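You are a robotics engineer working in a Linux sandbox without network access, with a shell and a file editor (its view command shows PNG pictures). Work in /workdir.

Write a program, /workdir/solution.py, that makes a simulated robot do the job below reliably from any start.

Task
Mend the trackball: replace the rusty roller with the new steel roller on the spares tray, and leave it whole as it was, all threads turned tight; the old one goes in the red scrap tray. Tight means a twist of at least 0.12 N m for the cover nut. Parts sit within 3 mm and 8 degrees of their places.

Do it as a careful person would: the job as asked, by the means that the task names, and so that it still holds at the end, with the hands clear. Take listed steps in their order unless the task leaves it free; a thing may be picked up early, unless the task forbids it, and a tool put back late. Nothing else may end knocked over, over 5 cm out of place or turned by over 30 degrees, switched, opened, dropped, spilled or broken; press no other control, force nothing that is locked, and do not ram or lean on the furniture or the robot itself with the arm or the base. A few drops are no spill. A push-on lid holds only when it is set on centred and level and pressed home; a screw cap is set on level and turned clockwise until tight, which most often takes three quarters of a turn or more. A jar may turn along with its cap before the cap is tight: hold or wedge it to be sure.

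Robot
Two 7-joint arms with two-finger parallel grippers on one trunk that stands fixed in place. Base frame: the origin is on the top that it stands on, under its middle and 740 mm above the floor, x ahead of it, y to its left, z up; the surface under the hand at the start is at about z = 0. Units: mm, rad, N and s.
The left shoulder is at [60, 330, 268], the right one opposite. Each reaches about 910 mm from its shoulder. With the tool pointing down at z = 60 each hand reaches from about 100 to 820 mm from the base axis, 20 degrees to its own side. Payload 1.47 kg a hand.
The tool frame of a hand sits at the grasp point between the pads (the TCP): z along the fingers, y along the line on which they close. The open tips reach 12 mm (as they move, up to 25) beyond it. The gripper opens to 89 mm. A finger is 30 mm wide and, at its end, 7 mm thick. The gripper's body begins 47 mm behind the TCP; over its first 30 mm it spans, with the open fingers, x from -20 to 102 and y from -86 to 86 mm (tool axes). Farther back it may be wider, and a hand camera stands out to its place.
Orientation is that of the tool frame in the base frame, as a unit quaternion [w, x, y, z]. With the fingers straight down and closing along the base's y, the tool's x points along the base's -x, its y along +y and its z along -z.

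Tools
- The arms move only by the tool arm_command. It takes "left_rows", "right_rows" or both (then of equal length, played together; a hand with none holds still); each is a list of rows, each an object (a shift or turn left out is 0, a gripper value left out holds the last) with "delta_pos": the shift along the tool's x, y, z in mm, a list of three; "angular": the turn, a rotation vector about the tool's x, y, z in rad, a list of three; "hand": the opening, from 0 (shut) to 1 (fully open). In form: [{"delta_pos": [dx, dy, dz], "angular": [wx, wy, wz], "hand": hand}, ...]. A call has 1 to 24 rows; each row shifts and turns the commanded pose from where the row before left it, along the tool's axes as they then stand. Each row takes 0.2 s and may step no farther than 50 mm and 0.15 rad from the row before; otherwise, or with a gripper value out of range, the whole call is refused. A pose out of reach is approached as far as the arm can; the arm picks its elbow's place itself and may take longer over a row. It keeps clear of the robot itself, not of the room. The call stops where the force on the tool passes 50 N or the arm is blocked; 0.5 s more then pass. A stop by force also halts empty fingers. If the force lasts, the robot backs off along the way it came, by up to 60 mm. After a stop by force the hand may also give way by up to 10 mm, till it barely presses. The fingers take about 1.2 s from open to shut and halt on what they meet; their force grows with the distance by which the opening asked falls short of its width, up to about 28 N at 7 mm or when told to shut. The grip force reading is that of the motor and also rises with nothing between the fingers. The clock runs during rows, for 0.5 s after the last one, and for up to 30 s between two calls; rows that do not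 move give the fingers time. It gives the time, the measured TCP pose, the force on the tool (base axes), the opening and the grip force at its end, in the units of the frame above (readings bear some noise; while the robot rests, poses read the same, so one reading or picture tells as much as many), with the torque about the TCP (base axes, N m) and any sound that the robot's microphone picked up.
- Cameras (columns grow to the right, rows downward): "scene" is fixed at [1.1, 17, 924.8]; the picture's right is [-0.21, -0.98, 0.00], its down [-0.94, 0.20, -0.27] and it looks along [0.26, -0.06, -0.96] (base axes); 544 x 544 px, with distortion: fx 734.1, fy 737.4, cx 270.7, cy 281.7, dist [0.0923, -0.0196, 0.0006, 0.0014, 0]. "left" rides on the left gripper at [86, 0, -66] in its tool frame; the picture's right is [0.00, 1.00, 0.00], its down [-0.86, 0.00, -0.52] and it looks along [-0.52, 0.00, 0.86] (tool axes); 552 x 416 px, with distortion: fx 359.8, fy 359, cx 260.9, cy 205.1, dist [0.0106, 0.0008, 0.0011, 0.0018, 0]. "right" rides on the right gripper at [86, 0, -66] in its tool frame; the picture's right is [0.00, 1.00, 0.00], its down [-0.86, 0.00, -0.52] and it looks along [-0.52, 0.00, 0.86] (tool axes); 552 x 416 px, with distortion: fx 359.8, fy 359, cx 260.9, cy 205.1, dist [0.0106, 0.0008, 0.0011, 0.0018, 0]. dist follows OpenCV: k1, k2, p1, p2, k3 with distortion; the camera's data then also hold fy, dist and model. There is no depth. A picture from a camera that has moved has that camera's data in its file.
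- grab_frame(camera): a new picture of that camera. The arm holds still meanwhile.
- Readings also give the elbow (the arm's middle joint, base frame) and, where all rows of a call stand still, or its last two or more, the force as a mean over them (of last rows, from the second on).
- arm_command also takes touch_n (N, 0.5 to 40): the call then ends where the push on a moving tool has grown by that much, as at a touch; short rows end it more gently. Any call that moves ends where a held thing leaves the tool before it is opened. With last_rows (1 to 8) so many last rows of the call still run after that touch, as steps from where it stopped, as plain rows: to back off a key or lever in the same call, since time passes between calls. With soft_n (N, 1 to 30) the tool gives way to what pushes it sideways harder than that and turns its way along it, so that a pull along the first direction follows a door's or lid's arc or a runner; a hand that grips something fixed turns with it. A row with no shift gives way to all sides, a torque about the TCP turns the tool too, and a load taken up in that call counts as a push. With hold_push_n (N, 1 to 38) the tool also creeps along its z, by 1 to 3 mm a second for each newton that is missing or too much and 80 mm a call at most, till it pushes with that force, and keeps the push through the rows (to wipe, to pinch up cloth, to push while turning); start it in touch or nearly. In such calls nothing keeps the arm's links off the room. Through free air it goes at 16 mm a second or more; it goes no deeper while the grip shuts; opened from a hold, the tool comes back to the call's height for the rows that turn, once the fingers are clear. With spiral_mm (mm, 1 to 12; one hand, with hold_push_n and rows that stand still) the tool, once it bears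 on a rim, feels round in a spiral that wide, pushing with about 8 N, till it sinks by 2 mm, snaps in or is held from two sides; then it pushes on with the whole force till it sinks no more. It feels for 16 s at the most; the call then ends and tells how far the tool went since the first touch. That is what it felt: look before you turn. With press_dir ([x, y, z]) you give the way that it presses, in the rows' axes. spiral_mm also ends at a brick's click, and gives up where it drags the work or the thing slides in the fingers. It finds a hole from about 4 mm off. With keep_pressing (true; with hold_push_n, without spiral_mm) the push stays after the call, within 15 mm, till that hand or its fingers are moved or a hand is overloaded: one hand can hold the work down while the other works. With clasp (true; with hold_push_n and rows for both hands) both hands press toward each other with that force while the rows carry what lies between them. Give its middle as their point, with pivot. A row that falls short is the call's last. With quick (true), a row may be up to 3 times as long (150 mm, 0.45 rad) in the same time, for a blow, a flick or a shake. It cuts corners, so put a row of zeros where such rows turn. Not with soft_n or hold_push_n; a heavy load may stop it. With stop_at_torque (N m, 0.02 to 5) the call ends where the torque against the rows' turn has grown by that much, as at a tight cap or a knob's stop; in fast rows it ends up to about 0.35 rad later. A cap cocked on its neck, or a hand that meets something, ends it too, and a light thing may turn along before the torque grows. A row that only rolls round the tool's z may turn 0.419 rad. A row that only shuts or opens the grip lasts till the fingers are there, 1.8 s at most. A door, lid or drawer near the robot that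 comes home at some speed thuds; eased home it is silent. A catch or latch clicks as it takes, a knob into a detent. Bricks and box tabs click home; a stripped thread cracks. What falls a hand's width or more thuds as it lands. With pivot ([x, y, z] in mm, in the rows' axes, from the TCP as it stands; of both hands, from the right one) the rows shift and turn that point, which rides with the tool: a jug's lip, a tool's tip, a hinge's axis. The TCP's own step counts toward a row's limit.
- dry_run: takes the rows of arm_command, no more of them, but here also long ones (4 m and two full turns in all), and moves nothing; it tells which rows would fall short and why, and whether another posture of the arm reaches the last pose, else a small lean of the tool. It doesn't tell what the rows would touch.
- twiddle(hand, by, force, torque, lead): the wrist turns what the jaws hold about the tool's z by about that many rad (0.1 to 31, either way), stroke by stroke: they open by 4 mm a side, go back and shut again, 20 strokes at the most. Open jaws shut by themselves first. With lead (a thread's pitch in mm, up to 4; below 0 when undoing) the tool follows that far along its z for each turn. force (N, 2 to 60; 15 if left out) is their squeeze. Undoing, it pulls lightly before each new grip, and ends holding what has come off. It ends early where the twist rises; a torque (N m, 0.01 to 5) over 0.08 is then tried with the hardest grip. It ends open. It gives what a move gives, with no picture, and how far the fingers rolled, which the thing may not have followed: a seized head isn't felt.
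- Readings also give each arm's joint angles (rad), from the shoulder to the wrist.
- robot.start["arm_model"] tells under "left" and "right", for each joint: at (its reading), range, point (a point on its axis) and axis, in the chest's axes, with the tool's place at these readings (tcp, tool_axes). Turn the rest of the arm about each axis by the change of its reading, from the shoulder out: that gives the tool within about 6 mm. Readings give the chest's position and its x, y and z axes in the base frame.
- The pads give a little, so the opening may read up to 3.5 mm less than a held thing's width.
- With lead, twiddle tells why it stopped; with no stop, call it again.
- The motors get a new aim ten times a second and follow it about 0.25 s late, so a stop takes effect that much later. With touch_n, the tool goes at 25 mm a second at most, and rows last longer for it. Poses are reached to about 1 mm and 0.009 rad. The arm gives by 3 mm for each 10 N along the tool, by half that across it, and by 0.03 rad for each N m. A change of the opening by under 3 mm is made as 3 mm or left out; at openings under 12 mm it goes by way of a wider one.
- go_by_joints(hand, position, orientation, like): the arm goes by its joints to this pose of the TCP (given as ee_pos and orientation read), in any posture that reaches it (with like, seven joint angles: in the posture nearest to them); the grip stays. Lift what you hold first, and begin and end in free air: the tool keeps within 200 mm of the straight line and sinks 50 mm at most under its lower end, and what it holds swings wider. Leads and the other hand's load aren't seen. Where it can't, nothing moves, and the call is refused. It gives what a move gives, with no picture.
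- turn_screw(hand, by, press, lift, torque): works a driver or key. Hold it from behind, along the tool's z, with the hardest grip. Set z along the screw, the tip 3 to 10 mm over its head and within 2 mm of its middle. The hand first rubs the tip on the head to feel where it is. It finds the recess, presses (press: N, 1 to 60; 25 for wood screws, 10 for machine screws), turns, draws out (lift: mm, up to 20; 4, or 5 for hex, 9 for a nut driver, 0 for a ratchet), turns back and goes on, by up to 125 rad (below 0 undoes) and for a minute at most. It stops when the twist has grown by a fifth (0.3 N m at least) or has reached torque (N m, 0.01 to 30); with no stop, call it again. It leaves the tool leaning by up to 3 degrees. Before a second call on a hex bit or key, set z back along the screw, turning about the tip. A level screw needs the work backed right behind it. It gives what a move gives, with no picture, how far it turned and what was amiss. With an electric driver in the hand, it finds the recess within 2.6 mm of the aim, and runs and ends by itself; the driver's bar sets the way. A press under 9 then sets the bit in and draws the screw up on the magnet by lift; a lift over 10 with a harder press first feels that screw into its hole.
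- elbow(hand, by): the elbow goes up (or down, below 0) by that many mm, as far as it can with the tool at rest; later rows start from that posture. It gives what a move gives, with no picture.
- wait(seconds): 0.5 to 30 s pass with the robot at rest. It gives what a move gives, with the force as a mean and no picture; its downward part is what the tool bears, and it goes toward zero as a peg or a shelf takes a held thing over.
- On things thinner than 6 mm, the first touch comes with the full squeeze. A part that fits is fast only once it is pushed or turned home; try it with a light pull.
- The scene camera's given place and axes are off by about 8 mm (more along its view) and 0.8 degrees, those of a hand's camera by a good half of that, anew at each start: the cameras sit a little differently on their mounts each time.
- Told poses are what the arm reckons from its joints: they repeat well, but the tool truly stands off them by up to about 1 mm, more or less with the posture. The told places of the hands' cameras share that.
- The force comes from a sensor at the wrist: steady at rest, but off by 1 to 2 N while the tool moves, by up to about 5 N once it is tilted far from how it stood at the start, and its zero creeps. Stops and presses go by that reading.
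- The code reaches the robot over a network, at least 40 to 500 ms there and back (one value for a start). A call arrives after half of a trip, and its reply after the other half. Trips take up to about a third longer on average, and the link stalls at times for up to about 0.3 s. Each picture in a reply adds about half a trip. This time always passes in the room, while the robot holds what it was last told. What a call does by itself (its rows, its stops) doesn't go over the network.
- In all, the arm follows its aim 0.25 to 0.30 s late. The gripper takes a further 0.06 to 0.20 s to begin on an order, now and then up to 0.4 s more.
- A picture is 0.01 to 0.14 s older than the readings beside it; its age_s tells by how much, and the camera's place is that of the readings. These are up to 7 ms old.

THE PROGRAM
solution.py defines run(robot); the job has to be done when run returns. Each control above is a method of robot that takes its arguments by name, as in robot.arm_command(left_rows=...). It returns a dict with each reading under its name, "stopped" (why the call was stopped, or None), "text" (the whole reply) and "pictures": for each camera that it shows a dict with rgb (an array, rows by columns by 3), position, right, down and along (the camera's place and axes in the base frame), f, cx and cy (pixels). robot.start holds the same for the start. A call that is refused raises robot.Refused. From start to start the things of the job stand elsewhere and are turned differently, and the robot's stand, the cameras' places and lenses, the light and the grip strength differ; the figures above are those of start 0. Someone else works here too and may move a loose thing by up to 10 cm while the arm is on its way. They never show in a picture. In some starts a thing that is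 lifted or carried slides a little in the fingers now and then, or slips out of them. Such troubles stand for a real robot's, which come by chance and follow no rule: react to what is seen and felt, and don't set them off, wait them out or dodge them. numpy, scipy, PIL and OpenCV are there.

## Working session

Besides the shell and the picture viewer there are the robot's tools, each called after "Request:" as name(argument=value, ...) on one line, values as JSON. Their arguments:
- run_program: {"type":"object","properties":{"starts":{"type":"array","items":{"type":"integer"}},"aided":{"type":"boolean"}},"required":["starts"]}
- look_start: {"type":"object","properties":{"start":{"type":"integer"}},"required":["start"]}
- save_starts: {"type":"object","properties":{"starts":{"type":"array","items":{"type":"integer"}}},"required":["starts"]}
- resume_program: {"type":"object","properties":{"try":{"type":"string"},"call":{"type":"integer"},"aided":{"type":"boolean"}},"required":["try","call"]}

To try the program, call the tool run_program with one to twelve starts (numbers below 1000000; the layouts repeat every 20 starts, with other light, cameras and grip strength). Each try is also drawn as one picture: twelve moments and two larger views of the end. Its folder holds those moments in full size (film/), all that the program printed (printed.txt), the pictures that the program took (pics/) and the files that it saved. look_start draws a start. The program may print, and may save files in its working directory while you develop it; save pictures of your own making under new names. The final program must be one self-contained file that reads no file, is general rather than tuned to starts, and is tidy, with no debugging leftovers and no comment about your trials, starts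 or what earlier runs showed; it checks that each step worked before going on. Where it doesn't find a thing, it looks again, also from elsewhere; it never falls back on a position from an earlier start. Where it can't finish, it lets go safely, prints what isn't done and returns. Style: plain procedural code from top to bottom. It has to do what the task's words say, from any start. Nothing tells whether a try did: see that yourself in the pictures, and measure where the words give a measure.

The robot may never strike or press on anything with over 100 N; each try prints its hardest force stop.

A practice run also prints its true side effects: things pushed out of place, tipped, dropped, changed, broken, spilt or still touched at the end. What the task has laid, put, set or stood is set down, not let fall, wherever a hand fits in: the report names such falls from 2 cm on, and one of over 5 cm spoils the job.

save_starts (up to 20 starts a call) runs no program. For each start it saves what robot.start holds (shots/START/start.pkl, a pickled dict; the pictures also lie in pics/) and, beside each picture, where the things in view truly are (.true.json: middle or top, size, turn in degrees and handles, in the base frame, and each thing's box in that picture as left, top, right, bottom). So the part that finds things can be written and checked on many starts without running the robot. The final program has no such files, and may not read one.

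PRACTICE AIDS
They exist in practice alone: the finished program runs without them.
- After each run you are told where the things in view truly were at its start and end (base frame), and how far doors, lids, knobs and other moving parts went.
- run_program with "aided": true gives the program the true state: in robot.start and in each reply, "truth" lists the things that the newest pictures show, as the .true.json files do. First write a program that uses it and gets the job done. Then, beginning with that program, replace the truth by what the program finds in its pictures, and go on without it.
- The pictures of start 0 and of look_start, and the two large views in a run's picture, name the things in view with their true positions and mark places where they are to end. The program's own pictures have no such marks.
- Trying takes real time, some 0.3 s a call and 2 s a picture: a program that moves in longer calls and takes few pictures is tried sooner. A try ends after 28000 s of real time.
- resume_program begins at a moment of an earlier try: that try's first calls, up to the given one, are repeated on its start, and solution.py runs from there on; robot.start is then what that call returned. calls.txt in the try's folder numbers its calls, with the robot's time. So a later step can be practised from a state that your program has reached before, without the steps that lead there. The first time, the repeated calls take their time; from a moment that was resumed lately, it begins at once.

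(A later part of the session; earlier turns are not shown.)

```bash
cd /workdir; cat src/a_head.py src/b_geom.py src/c_things.py
```

```text
"""Mend the trackball with the right arm: open it, swap the rusty roller, close it again.

A pose is [x, y, z, yaw, pitch, roll] in the base frame (mm, degrees). The hand's pose is that of
its TCP with x toward its camera and z back up the tool, so an upright hand has no pitch or roll.
Things are found by fitting their outlines to the pictures of the hand's camera.
"""
from types import SimpleNamespace

import cv2
import numpy as np
from scipy.optimize import least_squares
from scipy.spatial.transform import Rotation

FLIP = np.array([1.0, -1.0, -1.0])  # hand axes <-> tool axes
SHOULDER = np.array([60.0, -330.0, 268.0])
MIDDLE = np.array([270.0, -70.0])  # well clear of the mast and of both arms' feet
CELL = 2  # of the chart of the mat
CHART = np.moveaxis(np.mgrid[0:560:CELL, -480:340:CELL, 0:1][..., 0], 0, -1).astype(float)
SWEEPS = ([[330, y, 320, 0, -20] for y in (130, -70, -270)],
          [[250, -400, 320, -30, -10], [330, -200, 320, 60, 0], [200, -170, 320, 70, -10],
           [250, 20, 320, 110, -20], [300, 200, 320, 60, -20], [330, 0, 320, -60, 0]])

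THREAD_PITCH = 1.0
TIGHT = 0.12  # N m
TRIES = 6

MAT_RGB = np.array([0.79, 1.19, 1.02])
# Hues as (red share, blue share, tolerance).
GREEN, BOARD, RED = np.array([[0.255, 0.34, 0.05], [0.26, 0.31, 0.06], [0.58, 0.21, 0.17]])
YELLOW, RUST, STEEL = np.array([[0.47, 0.15, 0.1], [0.47, 0.22, 0.09], [0.325, 0.34, 0.045]])
CREAM, ANY = np.array([[0.34, 0.31, 0.05], [0.33, 0.33, 9.0]])

job = SimpleNamespace()


class Thing(SimpleNamespace):
    __eq__, __ne__ = object.__eq__, object.__ne__


class Trouble(Exception):
    """A step did not work out; it is tried again after a new look."""


class OutOfReach(Trouble):
    """The arm has no way to a place."""


# ---------------------------------------------------------------- poses

def pose(*values):
    flat = np.hstack(values).astype(float)
    return np.pad(flat, (0, 6 - len(flat)))


def axes(poses):
    return Rotation.from_euler('ZYX', poses[..., 3:], degrees=True).as_matrix()


def pose_of(position, matrix):
    return pose(position, Rotation.from_matrix(matrix).as_euler('ZYX', degrees=True))


def compose(a, b):
    return pose_of(a[:3] + axes(a) @ b[:3], axes(a) @ axes(b))


def invert(a):
    return pose_of(-axes(a).T @ a[:3], axes(a).T)


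def placed(poses, points):
    """Points of a body in the base frame, for one pose or for many."""
    return poses[..., None, :3] + points @ np.swapaxes(axes(poses), -1, -2)


def raised(a, by):
    return a + pose(0, 0, by)


def toward(degrees):
    angle = np.radians(degrees)
    return np.stack([np.cos(angle), np.sin(angle), 0 * angle], -1)


def wrap(degrees, period=360):
    return (degrees + period / 2) % period - period / 2


def bearing(a):
    return np.degrees(np.arctan2(a[..., 1] - SHOULDER[1], a[..., 0] - SHOULDER[0]))


def distance(a, b):
    return np.hypot(a[..., 0] - b[..., 0], a[..., 1] - b[..., 1])


def grid(*ranges):
    """Every combination of the values in the ranges, as rows."""
    return np.reshape(np.meshgrid(*ranges, indexing='ij'), (len(ranges), -1)).T.astype(float)


def spread_out(spots, yaws):
    """Level poses with each of the yaws at each of the spots."""
    return np.column_stack([spots.repeat(len(yaws), 0), np.tile(grid(yaws, 0, 0), (len(spots), 1))])


# ---------------------------------------------------------------- the things
# A shape is a table of outline points: place, tangent, facing, hue within, and bulge. A point
# with a bulge stands for the silhouette of a round body of that radius. It is in sight when its
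# facing is turned to the camera.

def outline(places, tangents, hue, facing=np.zeros(3), bulge=0.0):
    count = len(places)
    columns = [np.broadcast_to(c, (count, 3)) for c in (places, tangents, facing, hue)]
    return np.float32(np.column_stack(columns + [np.full(count, bulge)]))


def circle(centre, radius, hue, count=16):
    angles = np.arange(count) * 360 / count
    return outline(centre + radius * toward(angles), toward(angles + 90), hue, [0, 0, 1])


def rectangle(centre, length, width, hue, corner=2.0, count=8):
    sides = []
    for angle, out, half in ((0, length, width), (90, width, length),
                             (180, length, width), (270, width, length)):
        along = np.linspace(-1, 1, count)[:, None] * (half / 2 - corner) * toward(angle + 90)
        sides.append(outline(centre + out / 2 * toward(angle) + along, toward(angle + 90), hue))
    return np.vstack(sides)


def sides(xs, radius, hue):
    """The two edges of a cylinder along x."""
    return np.vstack([outline(np.outer(xs, [1, 0, 0]), [way, 0, 0], hue, bulge=radius) for way in (-1, 1)])


def ring(x, radius, face=0):
    """A circle round x: a rim that shows from the side, or one on the face toward +x or -x."""
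    spokes = toward(np.arange(12) * 30.0)[:, [2, 0, 1]]
    facing = [face, 0, 0] if face else spokes
    return outline(radius * spokes + [x, 0, 0], np.cross([1, 0, 0], spokes), ANY, facing)


def dumbbell(hue):
    """A roller along x: its shaft, its flanges and their faces."""
    return np.vstack([sides(np.linspace(-12, 12, 7), 4.6, hue), sides([-20, -17.5, 17.5, 20], 7.6, hue),
                      *(ring(x, 7.7) for x in (-21.6, -15.5, 15.5, 21.6)), ring(-22, 6.4, -1), ring(22, 6.4, 1)])


def open_case(side):
    """The case's rim, and the two circuit boards on one side of its floor."""
    rim = [rectangle([0, 0, 34], 170, 120, CREAM, 12), rectangle([0, 0, 34], 164, 114, ANY, 12)]
    return np.vstack(rim + [rectangle([x, 34 * side, 8.5], 22, 28, BOARD, count=5) for x in (-58, 58)])


def form(shape, least, period, half, rest, top, handle=None, fallen=False):
    """One way in which a thing may lie.

    least: the lowest match at which it counts as seen; period: the yaw after which it looks the
    same (0 if round); half: half its footprint; rest: its z on the mat; top, handle: the heights
    of its top and of its grip over that z.
    """
    underside = grid(*(np.linspace(-h, h, int(h / 6) + 2) for h in half), -rest)
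    return dict(shape=shape, least=least, period=period, half=np.array(half), rest=rest, top=top,
                handle=handle, fallen=fallen, underside=underside)


def make(name, usual, opening=None, widths=None, forms=({},)):
    """A thing of the job; opening and widths are the jaws' gap before and in the grip."""
    return Thing(name=name, opening=opening, widths=widths, forms=forms, **usual)


DOTS = grid((-64, 64), (-43, 43), 39)
STUDS = [pose(x, 0, 44) for x in (-68, 68)]
BALL_SEAT = pose(0, 0, 41)
SEATS = [pose(23 * toward(yaw + 90)[:2], 22, yaw) for yaw in (0, 120, 240)]

NUT_FACE = np.vstack([circle([0, 0, 6], 9, STEEL, 24), circle([0, 0, 6], 3, ANY, 12)])
NUT_SIDE = np.vstack([sides(np.linspace(-2, 5, 5), 9.4, STEEL), sides([-5, -4], 6.2, STEEL),
                      ring(6, 9.4), ring(-3, 9.4), ring(-6, 6.2), ring(6, 3, 1), ring(-6, 3, -1)])
STANDING = form(NUT_FACE, 0.45, 0, (9, 9), 6, 6, 1.3)
ON_ITS_SIDE = form(NUT_SIDE, 0.3, 360, (6, 9), 9, 9, -1, fallen=True)
ON_ITS_HEAD = form(NUT_FACE, 0.4, 0, (9, 9), 2, 10, 4, fallen=True)
SPHERE = outline(np.zeros((32, 3)), toward(np.arange(32) * 11.25), YELLOW, bulge=25.1)

CASE = make('case', form(open_case(1), 0.33, 360, (85, 60), 0, 44))
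TRAY = make('scrap tray', form(rectangle([0, 0, 24], 110, 90, RED, 10), 0.45, 180, (55, 45), 0, 24))
COVER = make('cover', form(np.vstack([circle(dot, 10, RED) for dot in DOTS]), 0.45, 180, (85, 60), -34, 38, 43),
             75, (53, 61))
BALL = make('ball', form(SPHERE, 0.4, 0, (25, 25), 25.5, 25.5, -5), 71, (46, 54))
NUTS = [make('nut', STANDING, 29, (16.5, 21.5), (STANDING, ON_ITS_SIDE)) for _ in STUDS]
OLD = make('rusty roller', form(dumbbell(RUST), 0.25, 180, (22, 8), 8, 8, 0), 23, (7, 17.5))
NEW = make('steel roller', form(dumbbell(STEEL), 0.3, 180, (22, 8), 8, 8, 0), 23, (7, 17.5))
THINGS = [CASE, TRAY, COVER, BALL, *NUTS, OLD, NEW]


def note(thing, where):
    """Note where a thing is; what is on it has moved along with it."""
    for other in THINGS:
        if other.on is thing:
            note(other, compose(where, compose(invert(thing.pose), other.pose)))
    thing.pose, thing.sure = where, True


def skyline(points, but=None, margin=10):
    """The height of the known things at or near these points."""
    height = np.zeros(points.shape[:-1])
    for thing in THINGS:
        if thing.pose is not None and thing is not but and thing is not job.held:
            within = (points - thing.pose[:3]) @ axes(pose(0, 0, 0, thing.pose[3]))
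            over = (np.abs(within[..., :2]) < thing.half + margin).all(-1)
            height = np.maximum(height, over * (thing.pose[2] + thing.top))
    return height
```

```bash
cd /workdir; cat src/d_move.py src/e_see.py
```

```text
# ---------------------------------------------------------------- moving

def hand():
    """The measured pose of the hand, with its yaw counted as the wrist is wound."""
    w, x, y, z = job.now['right_orientation']
    now = pose_of(job.now['right_ee_pos'], Rotation.from_quat([x, y, z, w]).as_matrix() * FLIP)
    wound = bearing(now) - np.degrees(job.now['right_joint angles'][6])
    now[3] = wound + wrap(now[3] - wound)
    return now


def gap():
    return job.now['right_finger_gap']


def tip_reach():
    """How far the fingertips stand beyond the TCP at the present opening."""
    return np.interp(gap(), [27, 40, 61, 71, 89], [26, 25.1, 21.8, 19, 13])


def play(rows, **options):
    """Run rows and tell whether they were stopped."""
    for first in range(0, len(rows), 24):
        job.now = job.robot.arm_command(right_rows=rows[first:first + 24], **options)
        if job.now['stopped']:
            return True
    return False


def steps(path, step, turn):
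    """Poses along a path, at most step mm and turn degrees apart."""
    poses = [path[0]]
    for a, b in zip(path, path[1:]):
        count = max(np.linalg.norm(b[:3] - a[:3]) / step, np.abs(b[3:] - a[3:]).sum() / turn)
        if count > 1e-6:
            poses.extend(np.linspace(a, b, int(np.ceil(count)) + 1)[1:])
    return np.array(poses)


def rows_along(path, step, turn=8.0):
    poses = steps(path, step, turn)
    return [dict(delta_pos=(FLIP * (axes(a).T @ (b[:3] - a[:3]))).tolist(),
                 angular=(FLIP * Rotation.from_matrix(axes(a).T @ axes(b)).as_rotvec()).tolist())
            for a, b in zip(poses, poses[1:])]


def move(goal, step=20, **options):
    """Go straight to a pose near by."""
    now = hand()
    goal = pose(goal[:3], now[3] + wrap(goal[3] - now[3]), goal[4:])
    return play(rows_along([now, goal], step) or [{}], **options)


def jaws(opening):
    play([dict(hand=min(1.0, opening / 89))])


def hand_points():
    """Points on the outside of the fingers, the gripper, its camera, the wrist and the load."""
    half = gap() / 2
    fingers = [[x, side * (half + out), z] for x in (-15, 15) for side in (-1, 1)
               for out, z in ((7, -25), (16, 0), (32, 25))]
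    body = [[x, side * (half + 42), z] for x in (-22, 30) for side in (-1, 1) for z in (47, 110)]
    camera = [[x, y, z] for x in (65, 104) for y in (-25, 25) for z in (47, 95)]
    wrist = [toward(a) * 55 + [0, 0, z] for a in np.arange(0, 360, 45) for z in (170, 250, 310)]
    load = placed(job.grasp, job.held.underside).tolist() if job.held else []
    return np.array(fingers + body + camera + wrist + load, float)


def headroom(points):
    """The distance of points from the tall things: the leaflet, the mast and the arms' feet."""
    z = points[..., 2]
    edge, slant, middle = job.leaflet
    ahead = edge + slant * points[..., 1] + 0.36 * np.minimum(z, 265) - points[..., 0]
    ahead = np.maximum(ahead, np.abs(points[..., 1] - middle) - 240)
    mast = distance(points, np.zeros(2)) - np.where(z < 200, 62, 40)
    feet = np.hypot(points[..., 0] - SHOULDER[0], np.abs(points[..., 1]) + SHOULDER[1])
    feet = np.maximum(feet - np.where(z < 20, 66, 58), z - 340)
    return np.minimum(np.maximum(ahead, z - 265), np.minimum(mast, feet))


def wrist_room(poses):
    """How far the arm is from being folded shut at these poses (mm at the wrist)."""
    up = axes(poses)[..., 2]
    arm = poses[..., :3] + 247 * up - SHOULDER
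    along = (arm * up).sum(-1)
    across = np.linalg.norm(arm - along[..., None] * up, axis=-1)
    return np.hypot(along, across - 76) - 140


def leeway_at(poses):
    """How far the arm is from its limits, and the hand and its load from tall things (mm or degrees)."""
    wound = np.abs(wrap(poses[..., 3] - bearing(poses)))
    return np.min([headroom(placed(poses, hand_points())).min(-1) - 6, wrist_room(poses),
                   150 - wound, bearing(poses) + 45], axis=0)


def fits(poses):
    return leeway_at(poses) > 0


def clearance(poses):
    """How far the hand is above its travelling height; with a load that is kept low."""
    points = placed(poses, hand_points())
    return (points[..., 2] - np.maximum(skyline(points), 26 if job.held else 70)).min(-1) - 4


def hovering(goal):
    return raised(goal, max(0, 0.1 - clearance(goal)))


def route(goal):
    """The lowest clear path up, across and down to a goal, or None."""
    now = hand()
    goal = pose(goal[:3], bearing(goal) + wrap(goal[3] - bearing(goal)), goal[4:])
    least = min(0, leeway_at(now)) - 2
    for z in (*range(50, 140, 6), 200, 320):
        start, end = (raised(p, max(0, z - p[2])) for p in (hovering(now), goal))
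        middle = pose(MIDDLE, max(start[2], end[2]))
        ways = ([], [pose(middle[:3], (start[3] + end[3]) / 2)],
                [pose(middle[:3], start[3]), pose(middle[:3], end[3])])
        for vias in ways if z > 125 else ways[:1]:
            across = steps([start, *vias, end], 8, 8)
            if leeway_at(across).min() > least and clearance(across).min() > 0:
                return [now, start, *vias, end, goal]
    return None


def in_reach(path):
    return 'short' not in job.robot.dry_run(right_rows=rows_along(path, 400, 60) or [{}])['text']


def travel(goals):
    """Go to hover over the first of the goals that can be reached, and return that goal."""
    for goal in goals:
        hover = hovering(goal)
        path = route(hover) if fits(np.array([goal, hover])).all() else None
        if path and in_reach(path + [raised(path[-1], goal[2] - hover[2])]):
            step = 15 if job.held else 45
            if play(rows_along(path[:2], step) + [{}] + rows_along(path[1:], step) + [{}]):
                raise Trouble('the arm was stopped on its way')
            return goal
    raise OutOfReach('there is no way for the arm to get there')


def park_arms():
    """Fold the left arm up out of the way and bring the right one over the work."""
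    roll = float(np.copysign(2.5, job.now['left_joint angles'][6]))
    for side, goal, joints in (
            ('left', pose(276, 330, 509, np.degrees(roll)), [0, -0.64, 0, 1.75, 0, 2.03, roll]),
            ('right', pose(337, -97, 320, 40), [0.7, -0.4, 0, 2.2, 0, 1.34, 0])):
        x, y, z, w = Rotation.from_matrix(axes(goal) * FLIP).as_quat()
        job.now = job.robot.go_by_joints(hand=side, position=goal[:3].tolist(),
                                         orientation=[w, x, y, z], like=joints)


# ---------------------------------------------------------------- seeing

def look():
    """A new picture, undistorted and smoothed, with where it was taken and what the hand hides."""
    shot = job.robot.grab_frame(camera='right')['pictures']['right']
    lens = np.array([[shot['f'], 0, shot['cx']], [0, shot['fy'], shot['cy']], [0, 0, 1]])
    turn = np.array([shot['right'], shot['down'], shot['along']]).T
    rgb = cv2.undistort(shot['rgb'].astype(np.float32) + 6, lens, np.array(shot['dist']))
    seen = cv2.erode((rgb.min(-1) > 5).astype(np.float32), np.ones((3, 3)))
    if job.mount is None:
        mat = rgb[rgb[..., 1] > 1.15 * rgb[..., 0]]
        job.balance = np.float32(MAT_RGB / np.median(mat / mat.mean(-1, keepdims=True), 0))
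        job.mount = pose((shot['position'] - hand()[:3]) @ turn)
    view = SimpleNamespace(rgb=np.dstack([cv2.GaussianBlur(rgb, (0, 0), 0.8) * job.balance, seen]),
                           lens=lens, anchor=pose_of(hand()[:3], turn), clear=seen.copy())
    finger = np.array([[x, gap() / 2 + out, z] for x in (-16, 16)
                       for out, z in ((0, -tip_reach()), (9, -tip_reach()), (0, 40), (26, 40))])
    bodies = [finger, finger * [1, -1, 1]]
    if job.held:
        top = job.held.underside * [1, 1, 0] + [0, 0, job.held.top]
        bodies.append(placed(job.grasp, np.vstack([job.held.underside, top])))
    for body in bodies:
        corners = np.int32(pixels(view, in_camera(view, placed(hand(), body))))
        cv2.fillConvexPoly(view.clear, cv2.convexHull(corners), 0)
    return view


def camera(view):
    return compose(view.anchor, job.mount)


def in_camera(view, points):
    return (points - camera(view)[:3]) @ axes(camera(view))


def pixels(view, points):
    return (points / np.maximum(points[..., 2:], 1)) @ view.lens[:2].T


def sample(image, places):
    return cv2.remap(image, np.float32(places), None, cv2.INTER_LINEAR)


def likeness(rgb, colour):
    """How near colours are to a hue, from 0 to 1; colour is (red share, blue share, tolerance)."""
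    share = rgb[..., [0, 2]] / (rgb[..., :3].sum(-1, keepdims=True) + 1)
    return 1 / (1 + (((share - colour[..., :2]) ** 2).sum(-1) / colour[..., 2] ** 2) ** 2)


def contrast(one, other):
    """The difference between colours, with less weight on mere brightness."""
    step = one[..., :3] - other[..., :3]
    step -= 0.6 * step.mean(-1, keepdims=True)
    return np.linalg.norm(step, axis=-1) / (one[..., 1] + other[..., 1] + 60)


def match(shape, views, poses, reach, masked=True, strict=False):
    """How well a shape's outline lies on edges in the views, from 0 to 1, for each pose.

    A strict match counts faint edges too, but only those that run along the outline.
    """
    total, counted = 0, 0
    for view in views:
        turn = np.float32(np.swapaxes(axes(poses), 1, 2) @ axes(camera(view)))
        places = np.float32(in_camera(view, poses[:, None, :3])) + shape[:, :3] @ turn
        outward = np.cross(places, shape[:, 3:6] @ turn)
        outward /= np.linalg.norm(outward, axis=-1, keepdims=True) + 1e-6
        away = np.linalg.norm(places, axis=-1, keepdims=True)
        bulge = shape[:, 12:] * (1 + (shape[:, 12:] / away) ** 2 / 2)
        across = np.maximum(reach, away / view.lens[0, 0])
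        inner, outer = (pixels(view, places + outward * (bulge + side * across)) for side in (-1, 1))
        within, without = sample(view.rgb, inner), sample(view.rgb, outer)
        facing = (places * (shape[:, 6:9] @ turn)).sum(-1) <= 0
        sighted = within[..., 3] * without[..., 3] * facing
        if masked:
            sighted *= sample(view.clear, outer)
        edge = contrast(within, without)
        worth = edge / (edge + 0.08)
        if strict:
            along = (outer - inner)[..., ::-1] * [1, -1]
            skew = contrast(*(sample(view.rgb, (inner + outer + side * along) / 2) for side in (-1, 1)))
            worth = (edge - skew) / (edge + skew + 0.02)
        total += (worth * sighted * (0.25 + 0.75 * likeness(within, shape[:, 9:12]))).sum(1)
        counted += (0.7 * sighted + 0.3 * facing).sum(1)
    return total / (counted + 1e-6)


def settle(shape, views, start, spread, masked=True):
    """The best pose of a shape within about spread of a start (in its own axes), and its match."""
    chance = np.random.default_rng(0)
    scale = np.diag(pose(spread) + 1e-3)
    scale[:3, :3] = scale[:3, :3] @ axes(start).T
    mean, scatter = np.zeros(6), np.eye(6)
    for reach in np.geomspace(np.clip(spread[0] / 2, 1, 4), 0.15, 14):
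        tries = chance.multivariate_normal(mean, scatter, 400)
        worth = match(shape, views, start + tries @ scale, reach, masked)
        best = tries[np.argsort(0.002 * (tries ** 2).sum(1) - worth)[:40]]
        scatter = 0.3 * scatter + 0.7 * (best - mean).T @ (best - mean) / 40
        mean = best.mean(0)
    found = start + mean @ scale
    return found, match(shape, views, found[None], 0.7, masked, strict=True)[0]
```

```bash
cd /workdir; cat src/f_find.py src/g_handle.py
```

```text
# ---------------------------------------------------------------- finding

def chart(views):
    """Chart the bare mat and the leaflet's lower edge, each spot from its steepest view."""
    steepest, mat = np.zeros((2, *CHART.shape[:2]), np.float32)
    for view in views:
        places, ray = pixels(view, in_camera(view, CHART)), camera(view)[:3] - CHART
        steep = (sample(view.clear, places) > 0.99) * ray[..., 2] / np.linalg.norm(ray, axis=-1)
        mat = np.where(steep > steepest, likeness(sample(view.rgb, places), GREEN), mat)
        steepest = np.maximum(steep, steepest)
    x, y = CHART[..., 0], CHART[..., 1]
    layers = np.float32(np.dstack([mat, (steepest > 0) * (1 - mat)]))
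    lines = []
    for slant in np.arange(-0.25, 0.25, 0.01):
        sheared = sample(layers, np.dstack([y - y.min(), x + slant * y]) / CELL)
        border = (sheared[:-3, :, 0] * sheared[3:, :, 1]).sum(1) * (x[:-3, 0] > 250)
        row = border[:-8].argmax()
        middle = y[0, np.convolve(sheared[row + 8, :, 1], np.ones(420 // CELL), 'same').argmax()]
        lines.append((border[row], x[row + 1, 0], slant, middle))
    job.mat, job.leaflet = np.uint8(mat > 0.4), max(lines)[1:]


def survey(sweep=SWEEPS[0]):
    jaws(89)
    views = []
    for stand in sweep:
        travel([pose(stand), pose(stand[:3], bearing(pose(stand)), -20)])
        views.append(look())
    if sweep is SWEEPS[0]:
        chart(views)
    return views


def viewpoint(target, heading, pitch, away):
    """The hand pose that has a target in the upper middle of the picture, so many mm away."""
    return compose(pose(target[:3], heading, pitch), pose(0.47 * away - 86, 0, 0.883 * away - 66))


def close_views(thing, where, sides=(50, -50)):
    jaws(89)
    target, near = raised(where, thing.top), 170 if thing.half[0] < 40 else 230
    views = []
    for side in sides:
        travel(viewpoint(target, bearing(target) + side * share, pitch, away)
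               for away in (near, near + 50, near + 120) for pitch in (0, -15, 15, 30)
               for share in (1, 0.7, 1.3, 0.4))
        views.append(look())
    return views


def rivals(thing):
    """The poses of the other things that look like this one."""
    if thing is NEW and job.seat is not None:
        return [compose(CASE.pose, seat) for seat in job.good_seats]
    return [other.pose for other in THINGS
            if other is not thing and other.name == thing.name and other.sure]


def odds(thing, poses):
    """A thing is less likely to lie on another one than on the mat."""
    return np.where(skyline(poses[..., :3], thing) > 0, 0.75, 1)


def leeway(thing, shift, deep=False):
    """A spread for settling a thing; where depth can be told, also in height and tilt."""
    turn = np.degrees(shift / thing.half[0]) if thing.period else 0
    return [shift, shift, 4 * deep, turn, 2 * turn * deep, 2 * turn * (deep and thing is COVER)]


def search(thing, views, centre, radius, heights):
    """Likely poses of a thing within a radius of a centre, with their matches, the best first."""
    step = np.clip(thing.half.min() / 3, 4, 8)
    span = step * np.arange(-(radius // step), radius // step + 1)
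    spots = grid(centre[0] + span, centre[1] + span, heights)
    places = pixels(views[0], in_camera(views[0], spots + [0, 0, thing.top]))
    spots = spots[(np.abs(places / (276, 208) - 1) < 1.1).all(1) & (bearing(spots) > -45)]
    spots = spots[headroom(np.linspace(spots * [1, 1, 0], camera(views[0])[:3], 16)).min(0) > 0]
    for rival in rivals(thing):
        spots = spots[distance(spots, rival) > 10]
    yaws = centre[3] + np.arange(0, max(thing.period, 1), np.degrees(step / thing.half[0]))
    poses = spread_out(spots, yaws)
    for shape, keep in ((thing.shape[::5], 3000), (thing.shape, 1000)):
        if len(poses):
            worth = [match(shape, views, poses[i:i + 3000], step / 2) for i in range(0, len(poses), 3000)]
            poses = poses[np.argsort(-np.concatenate(worth) * odds(thing, poses))[:keep]]
    spread = leeway(thing, step / 1.5, len(views) > 1 and thing.handle is not None)
    found = []
    while len(poses) and len(found) < 6:
        found.append(settle(thing.shape, views, poses[0], spread))
        poses = poses[np.linalg.norm(poses[:, :3] - poses[0, :3], axis=1) > 12]
    found = [f for f in found if all(distance(f[0], rival) > 8 for rival in rivals(thing))]
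    return sorted(found, key=lambda f: -f[1])


def sight(thing, view):
    """Tell whether a thing, or some of it, shows about where it was, and note exactly where."""
    where, worth = settle(thing.shape, [view], thing.pose, leeway(thing, 2))
    if worth > 0.75 * thing.least:
        note(thing, where)
    return worth > 0.75 * thing.least


def each_form(thing):
    for option in thing.forms:
        vars(thing).update(option)
        yield option


def examine(thing, guess):
    """Look at a place from two sides; tell whether the thing is there, and note how it lies."""
    try:
        views = close_views(thing, guess)
    except OutOfReach:
        return False
    lifts = np.arange(0, 1 if thing.handle is None else 46, 5)
    found = [(worth, where, option) for option in each_form(thing)
             for where, worth in search(thing, views, guess, 25, thing.rest + lifts)
             if worth > thing.least and abs(where[4]) < 50]
    if not found:
        return False
    _, where, option = max(found, key=lambda f: f[0])
    vars(thing).update(ON_ITS_HEAD if option is STANDING and where[2] < 3.8 else option)
    if thing.period == 180 and thing.pose is not None and abs(wrap(where[3] - thing.pose[3])) > 90:
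        where = compose(where, pose(0, 0, 0, 180))
    note(thing, where)
    return True


def guesses(thing, views):
    """The most likely places of a thing in some views of the table."""
    lift = 34 if thing is COVER and CASE.on is COVER else 0
    found = [(worth / thing.least, where) for _ in each_form(thing) for view in views
             for where, worth in search(thing, [view], pose(MIDDLE), 450, thing.rest + lift)]
    places = []
    for worth, where in sorted(found, key=lambda f: -f[0] * odds(thing, f[1])):
        if worth > 0.6 and all(distance(where, p) > 20 for p in places):
            places.append(where)
    return places[:4]


def find(thing):
    """Look for a thing where it was last seen, and then all over the table."""
    if thing.pose is not None and examine(thing, thing.pose):
        return
    for sweep in SWEEPS:
        if any(examine(thing, guess) for guess in guesses(thing, survey(sweep))):
            return
    raise Trouble(f'the {thing.name} is nowhere to be seen')


def calibrate(views, start):
    """Fit the camera's mount and the closed cover's pose to the cover's dots in many views."""
    sightings = []
    for view in views:
        rough = settle(COVER.shape, [view], start, [8, 8, 6, 4, 1, 1])[0]
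        where, worth = settle(COVER.shape, [view], rough, [1, 1, 1, 0.5, 0.5, 0.5])
        dots = pixels(view, in_camera(view, placed(where, DOTS)))
        clear = sample(view.clear, dots[None])[0] > 0.99
        if worth > 0.55 and clear.sum() >= 3:
            sightings.append((view, DOTS[clear], dots[clear]))
    told = job.mount

    def misfit(x):
        job.mount = x[:6]
        dots = [pixels(view, in_camera(view, placed(pose(x[6:]), points))) - seen
                for view, points, seen in sightings]
        return np.hstack([d.ravel() for d in dots] + [x[8], (x[:6] - told) * np.repeat([0.03, 0.3], 3)])

    fit = least_squares(misfit, np.hstack([told, start[:4]]), loss='soft_l1', f_scale=0.5)
    good = len(sightings) >= 4 and np.abs(fit.fun).max() < 3
    job.mount = fit.x[:6] if good else told
    return pose(fit.x[6:8], 0, fit.x[9]) if good else None


# ---------------------------------------------------------------- handling

def approach(thing, plan, opening=None):
    """Hover over one of the goals that plan() gives, until a look bears out where the thing is."""
    for _ in range(3):
        if not thing.sure:
            if job.held:
                raise Trouble(f'the {thing.name} is not where it was')
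            find(thing)
        if opening:
            jaws(opening)
        before, goal = thing.pose, travel(plan())
        view = look()
        if job.held:
            refit(view)
        thing.sure = sight(thing, view)
        if thing.sure and distance(before, thing.pose) < 5:
            return min(plan(), key=lambda other: np.abs(wrap(other - goal)).sum())
    raise Trouble(f'the {thing.name} cannot be made out from above')


def sink(goal, beyond=0.0, push=5.0):
    """Go down to a goal, or till something is touched; return the height that is left."""
    near = raised(goal, min(15, max(0, hand()[2] - goal[2])))
    if not move(near, 6, touch_n=6):
        move(near)
        move(raised(goal, -beyond), 1 if job.held else 3, touch_n=push)
    if job.held and gap() < job.held.widths[0]:
        raise Trouble(f'the {job.held.name} slipped out')
    return hand()[2] - goal[2]


def lengthwise(thing, goal):
    """Whether the jaws would close on a roller's ends."""
    return thing in (OLD, NEW) and abs(wrap(goal[3] - thing.pose[3], 180)) > 45


def crowded(goal, thing):
    """Whether the hand would meet anything but this thing at a goal."""
    points = placed(goal, hand_points())
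    cluttered = (on_chart(job.mat, points[None])[0] < 0.5) & (distance(points, goal) > 40)
    return (points[:, 2] < 1.1 * np.maximum(skyline(points, thing), 16 * cluttered)).any()


def grips(thing):
    """Hand poses that grip a thing, those that are clear, upright and by its middle first."""
    def grip_at(along, turn, pitch, offset=10):
        middle = placed(thing.pose, np.array([[along, 0, thing.handle]]))[0]
        return compose(pose(middle, thing.pose[3] + turn, pitch), pose(-offset * np.sign(pitch), 0, 21))

    def cost(goal):
        wound = abs(wrap(goal[3] - bearing(goal)))
        offset = distance(goal, thing.pose) > 3 or lengthwise(thing, goal)
        strained = wrist_room(goal) < 12 or wound > 145
        return crowded(goal, thing), round(abs(goal[4])) + 12 * strained, offset, wound > 120

    turns = (90, -90) if thing is COVER else (0, 180) if thing.period else range(0, 360, 30)
    handles = odd = [(0, turn) for turn in turns]
    if thing in (OLD, NEW):
        high = -19 * np.copysign(1, thing.pose[4])
        odd = [(high, 0), (high, 180), (-high, 0), (-high, 180), (0, 90), (0, -90)]
        handles = odd if abs(thing.pose[4]) > 8 or thing.misses % 3 == 2 else handles + odd
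    goals = [grip_at(*handle, pitch) for pitch in (0, -15, -25, 15, -35, 25, -45, 35)
             for handle in (odd if pitch else handles)]
    righting = [grip_at(0, turn, 25, 6) for turn in turns if thing.fallen and not (thing.period and turn)]
    return [goal for goal in sorted(righting, key=cost) if not crowded(goal, thing)] + sorted(goals, key=cost)


def grip(thing):
    """Find a thing and shut the jaws on it."""
    goal = approach(thing, lambda: grips(thing), thing.opening)
    extra = 33 * lengthwise(thing, goal)
    if extra:
        jaws(thing.opening + extra)
    if sink(goal) < 3.5:
        jaws(0)
        if thing.widths[0] < gap() - extra < thing.widths[1]:
            return
    thing.sure, thing.misses = False, thing.misses + 1
    raise Trouble(f'the grip on the {thing.name} missed')


def take(thing):
    grip(thing)
    if not thing.period:
        thing.pose = pose(thing.pose[:3], hand()[3])
    job.held, job.grasp = thing, compose(invert(hand()), thing.pose)
    if distance(job.grasp, np.zeros(2)) < 30 and abs(hand()[4]) < 5:
        job.grasp[1] = 0
    for other in THINGS:
        if thing in (other, other.on):
            other.on = None


def refit(view):
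    """Note how the load sits in the hand, for it may have slid."""
    thing = job.held
    spread = {COVER.name: [0.3, 2, 1, 0.5, 0.3, 3], BALL.name: [2, 0.3, 0.5],
              NUTS[0].name: [1.5, 0.3, 0.5]}.get(thing.name, [2, 0.3, 0.5, 0.5, 3])
    where, worth = settle(thing.shape, [view], compose(hand(), job.grasp), spread, masked=False)
    if worth > 0.6 * thing.least:
        job.grasp = compose(invert(hand()), where)


def let_go():
    """Open the jaws a little and rise clear."""
    if job.now['right_finger_force'] > 4:
        jaws(max(gap() + 7, 23) if gap() < 25 else gap() + 14)
    if job.held:
        job.held.pose, job.held = compose(hand(), job.grasp), None
    move(hovering(hand()), 15)


def holding(targets):
    """The hand poses that bring the load to these poses."""
    return [compose(target, invert(job.grasp)) for target in targets]


def on_chart(layer, points):
    return sample(np.float32(layer), (points[..., 1::-1] - CHART[0, 0, 1::-1]) / CELL)


def free_spots(thing, near):
    """Poses on the bare mat for a thing: those with room around them and near a pose first."""
    bare = job.mat * (skyline(CHART, margin=2) == 0) * (headroom(CHART) > 6)
    if thing in NUTS and CASE.on is COVER:
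        for kept in free_spots(COVER, COVER.pose)[:1]:
            bare *= (np.abs((CHART - kept[:3]) @ axes(kept))[..., :2] > COVER.half + 4).any(-1)
    room = CELL * cv2.distanceTransform(np.uint8(np.pad(bare, 1)), cv2.DIST_L2, 5)[1:-1, 1:-1]
    least = 7 if thing is COVER else 18
    spots = CHART[::5, ::5][room[::5, ::5] > thing.half[1] + least]
    spots = spots[(distance(spots, SHOULDER) > 240) & (distance(spots, SHOULDER) < 700)]
    turns = np.arange(-90, 91, 15 if thing is COVER else 45)
    poses = spread_out(spots + [0, 0, thing.rest], near[3] + turns)
    if not len(poses):
        return poses
    spare = on_chart(room, placed(poses, thing.underside)).min(1) - least
    cost = (distance(poses, near) + 0.7 * np.abs(poses[:, 3] - near[3]) + 8 * np.maximum(0, 12 - spare)
            + 2 * np.maximum(0, 220 - distance(poses, np.zeros(2))))
    return poses[spare > 0][np.argsort(cost[spare > 0])]


def set_downs(thing):
    """Hand poses that set the load on the mat; a fallen nut is turned toward standing if it can be."""
    near = pose(MIDDLE + [70, 0], 0, 40) if thing.fallen else compose(hand(), job.grasp)
    spots = free_spots(thing, near)[:600]
    if thing.fallen:
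        for goal in holding(spots + pose(0, 0, 0, 0, -75)):
            goal = raised(goal, 1 - placed(goal, hand_points())[:, 2].min())
            if abs(goal[4]) < 55 and abs(goal[5]) < 20 and not crowded(goal, thing):
                yield goal
    yield from holding(spots)


def put_aside():
    """Set the load down on the bare mat."""
    thing = job.held
    for _ in range(4):
        goal = travel(set_downs(thing))
        if sink(goal, 6, 2) < 5:
            let_go()
            thing.pose, thing.sure = pose(thing.pose[:2], thing.rest, thing.pose[3]), not thing.fallen
            return
        blocked = compose(goal, job.grasp)
        job.mat[distance(CHART, blocked) < thing.half[1] + 10] = 0
    raise Trouble(f'there is no room to put the {thing.name} down')


def take_square(thing):
    """Take a thing upright and by its middle, if need be by way of a better spot on the mat."""
    for _ in range(5):
        take(thing)
        if (distance(job.grasp, np.zeros(2)) < 5 and np.abs(job.grasp[4:]).max() < 8
                and abs(hand()[4]) < 5 and not lengthwise(thing, hand()) and not thing.fallen):
            return
        put_aside()
    raise Trouble(f'the {thing.name} cannot be gripped squarely')


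def seat(goal, slack):
    """Lower the load till it rests at most slack above a goal, feeling about if it is held up."""
    for shift in ((0, 0), (0, 0), (1.2, 0), (-1.2, 0), (0, 1.2), (0, -1.2), (2.4, 0), (-2.4, 0)):
        left = sink(compose(goal, pose(shift)), 4, 2)
        if left < slack:
            return
        if left > 16:
            break
        move(raised(hand(), 3))
    raise Trouble(f'the {job.held.name} does not go into its place')


def lies_at(thing, where, shift, tilt=6):
    return (thing.sure and np.linalg.norm(thing.pose[:3] - where[:3]) < shift
            and (not thing.period or np.abs([wrap(thing.pose[3] - where[3], 180), *thing.pose[4:]]).max() < tilt))


def bring(thing, base, places, slack, done):
    """Move a thing to one of some places on another thing, and see that it lies there."""
    if not base.sure:
        find(base)
    if not thing.sure:
        find(thing)
    if not done():
        take_square(thing)
        goal = approach(base, lambda: holding(compose(base.pose, place) for place in places))
        seat(goal, slack)
        let_go()
        thing.pose = compose(goal, job.grasp)
        thing.sure = examine(thing, thing.pose)
        if not done():
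            base.sure = False
            raise Trouble(f'the {thing.name} does not lie as it should')
    thing.on = base
```

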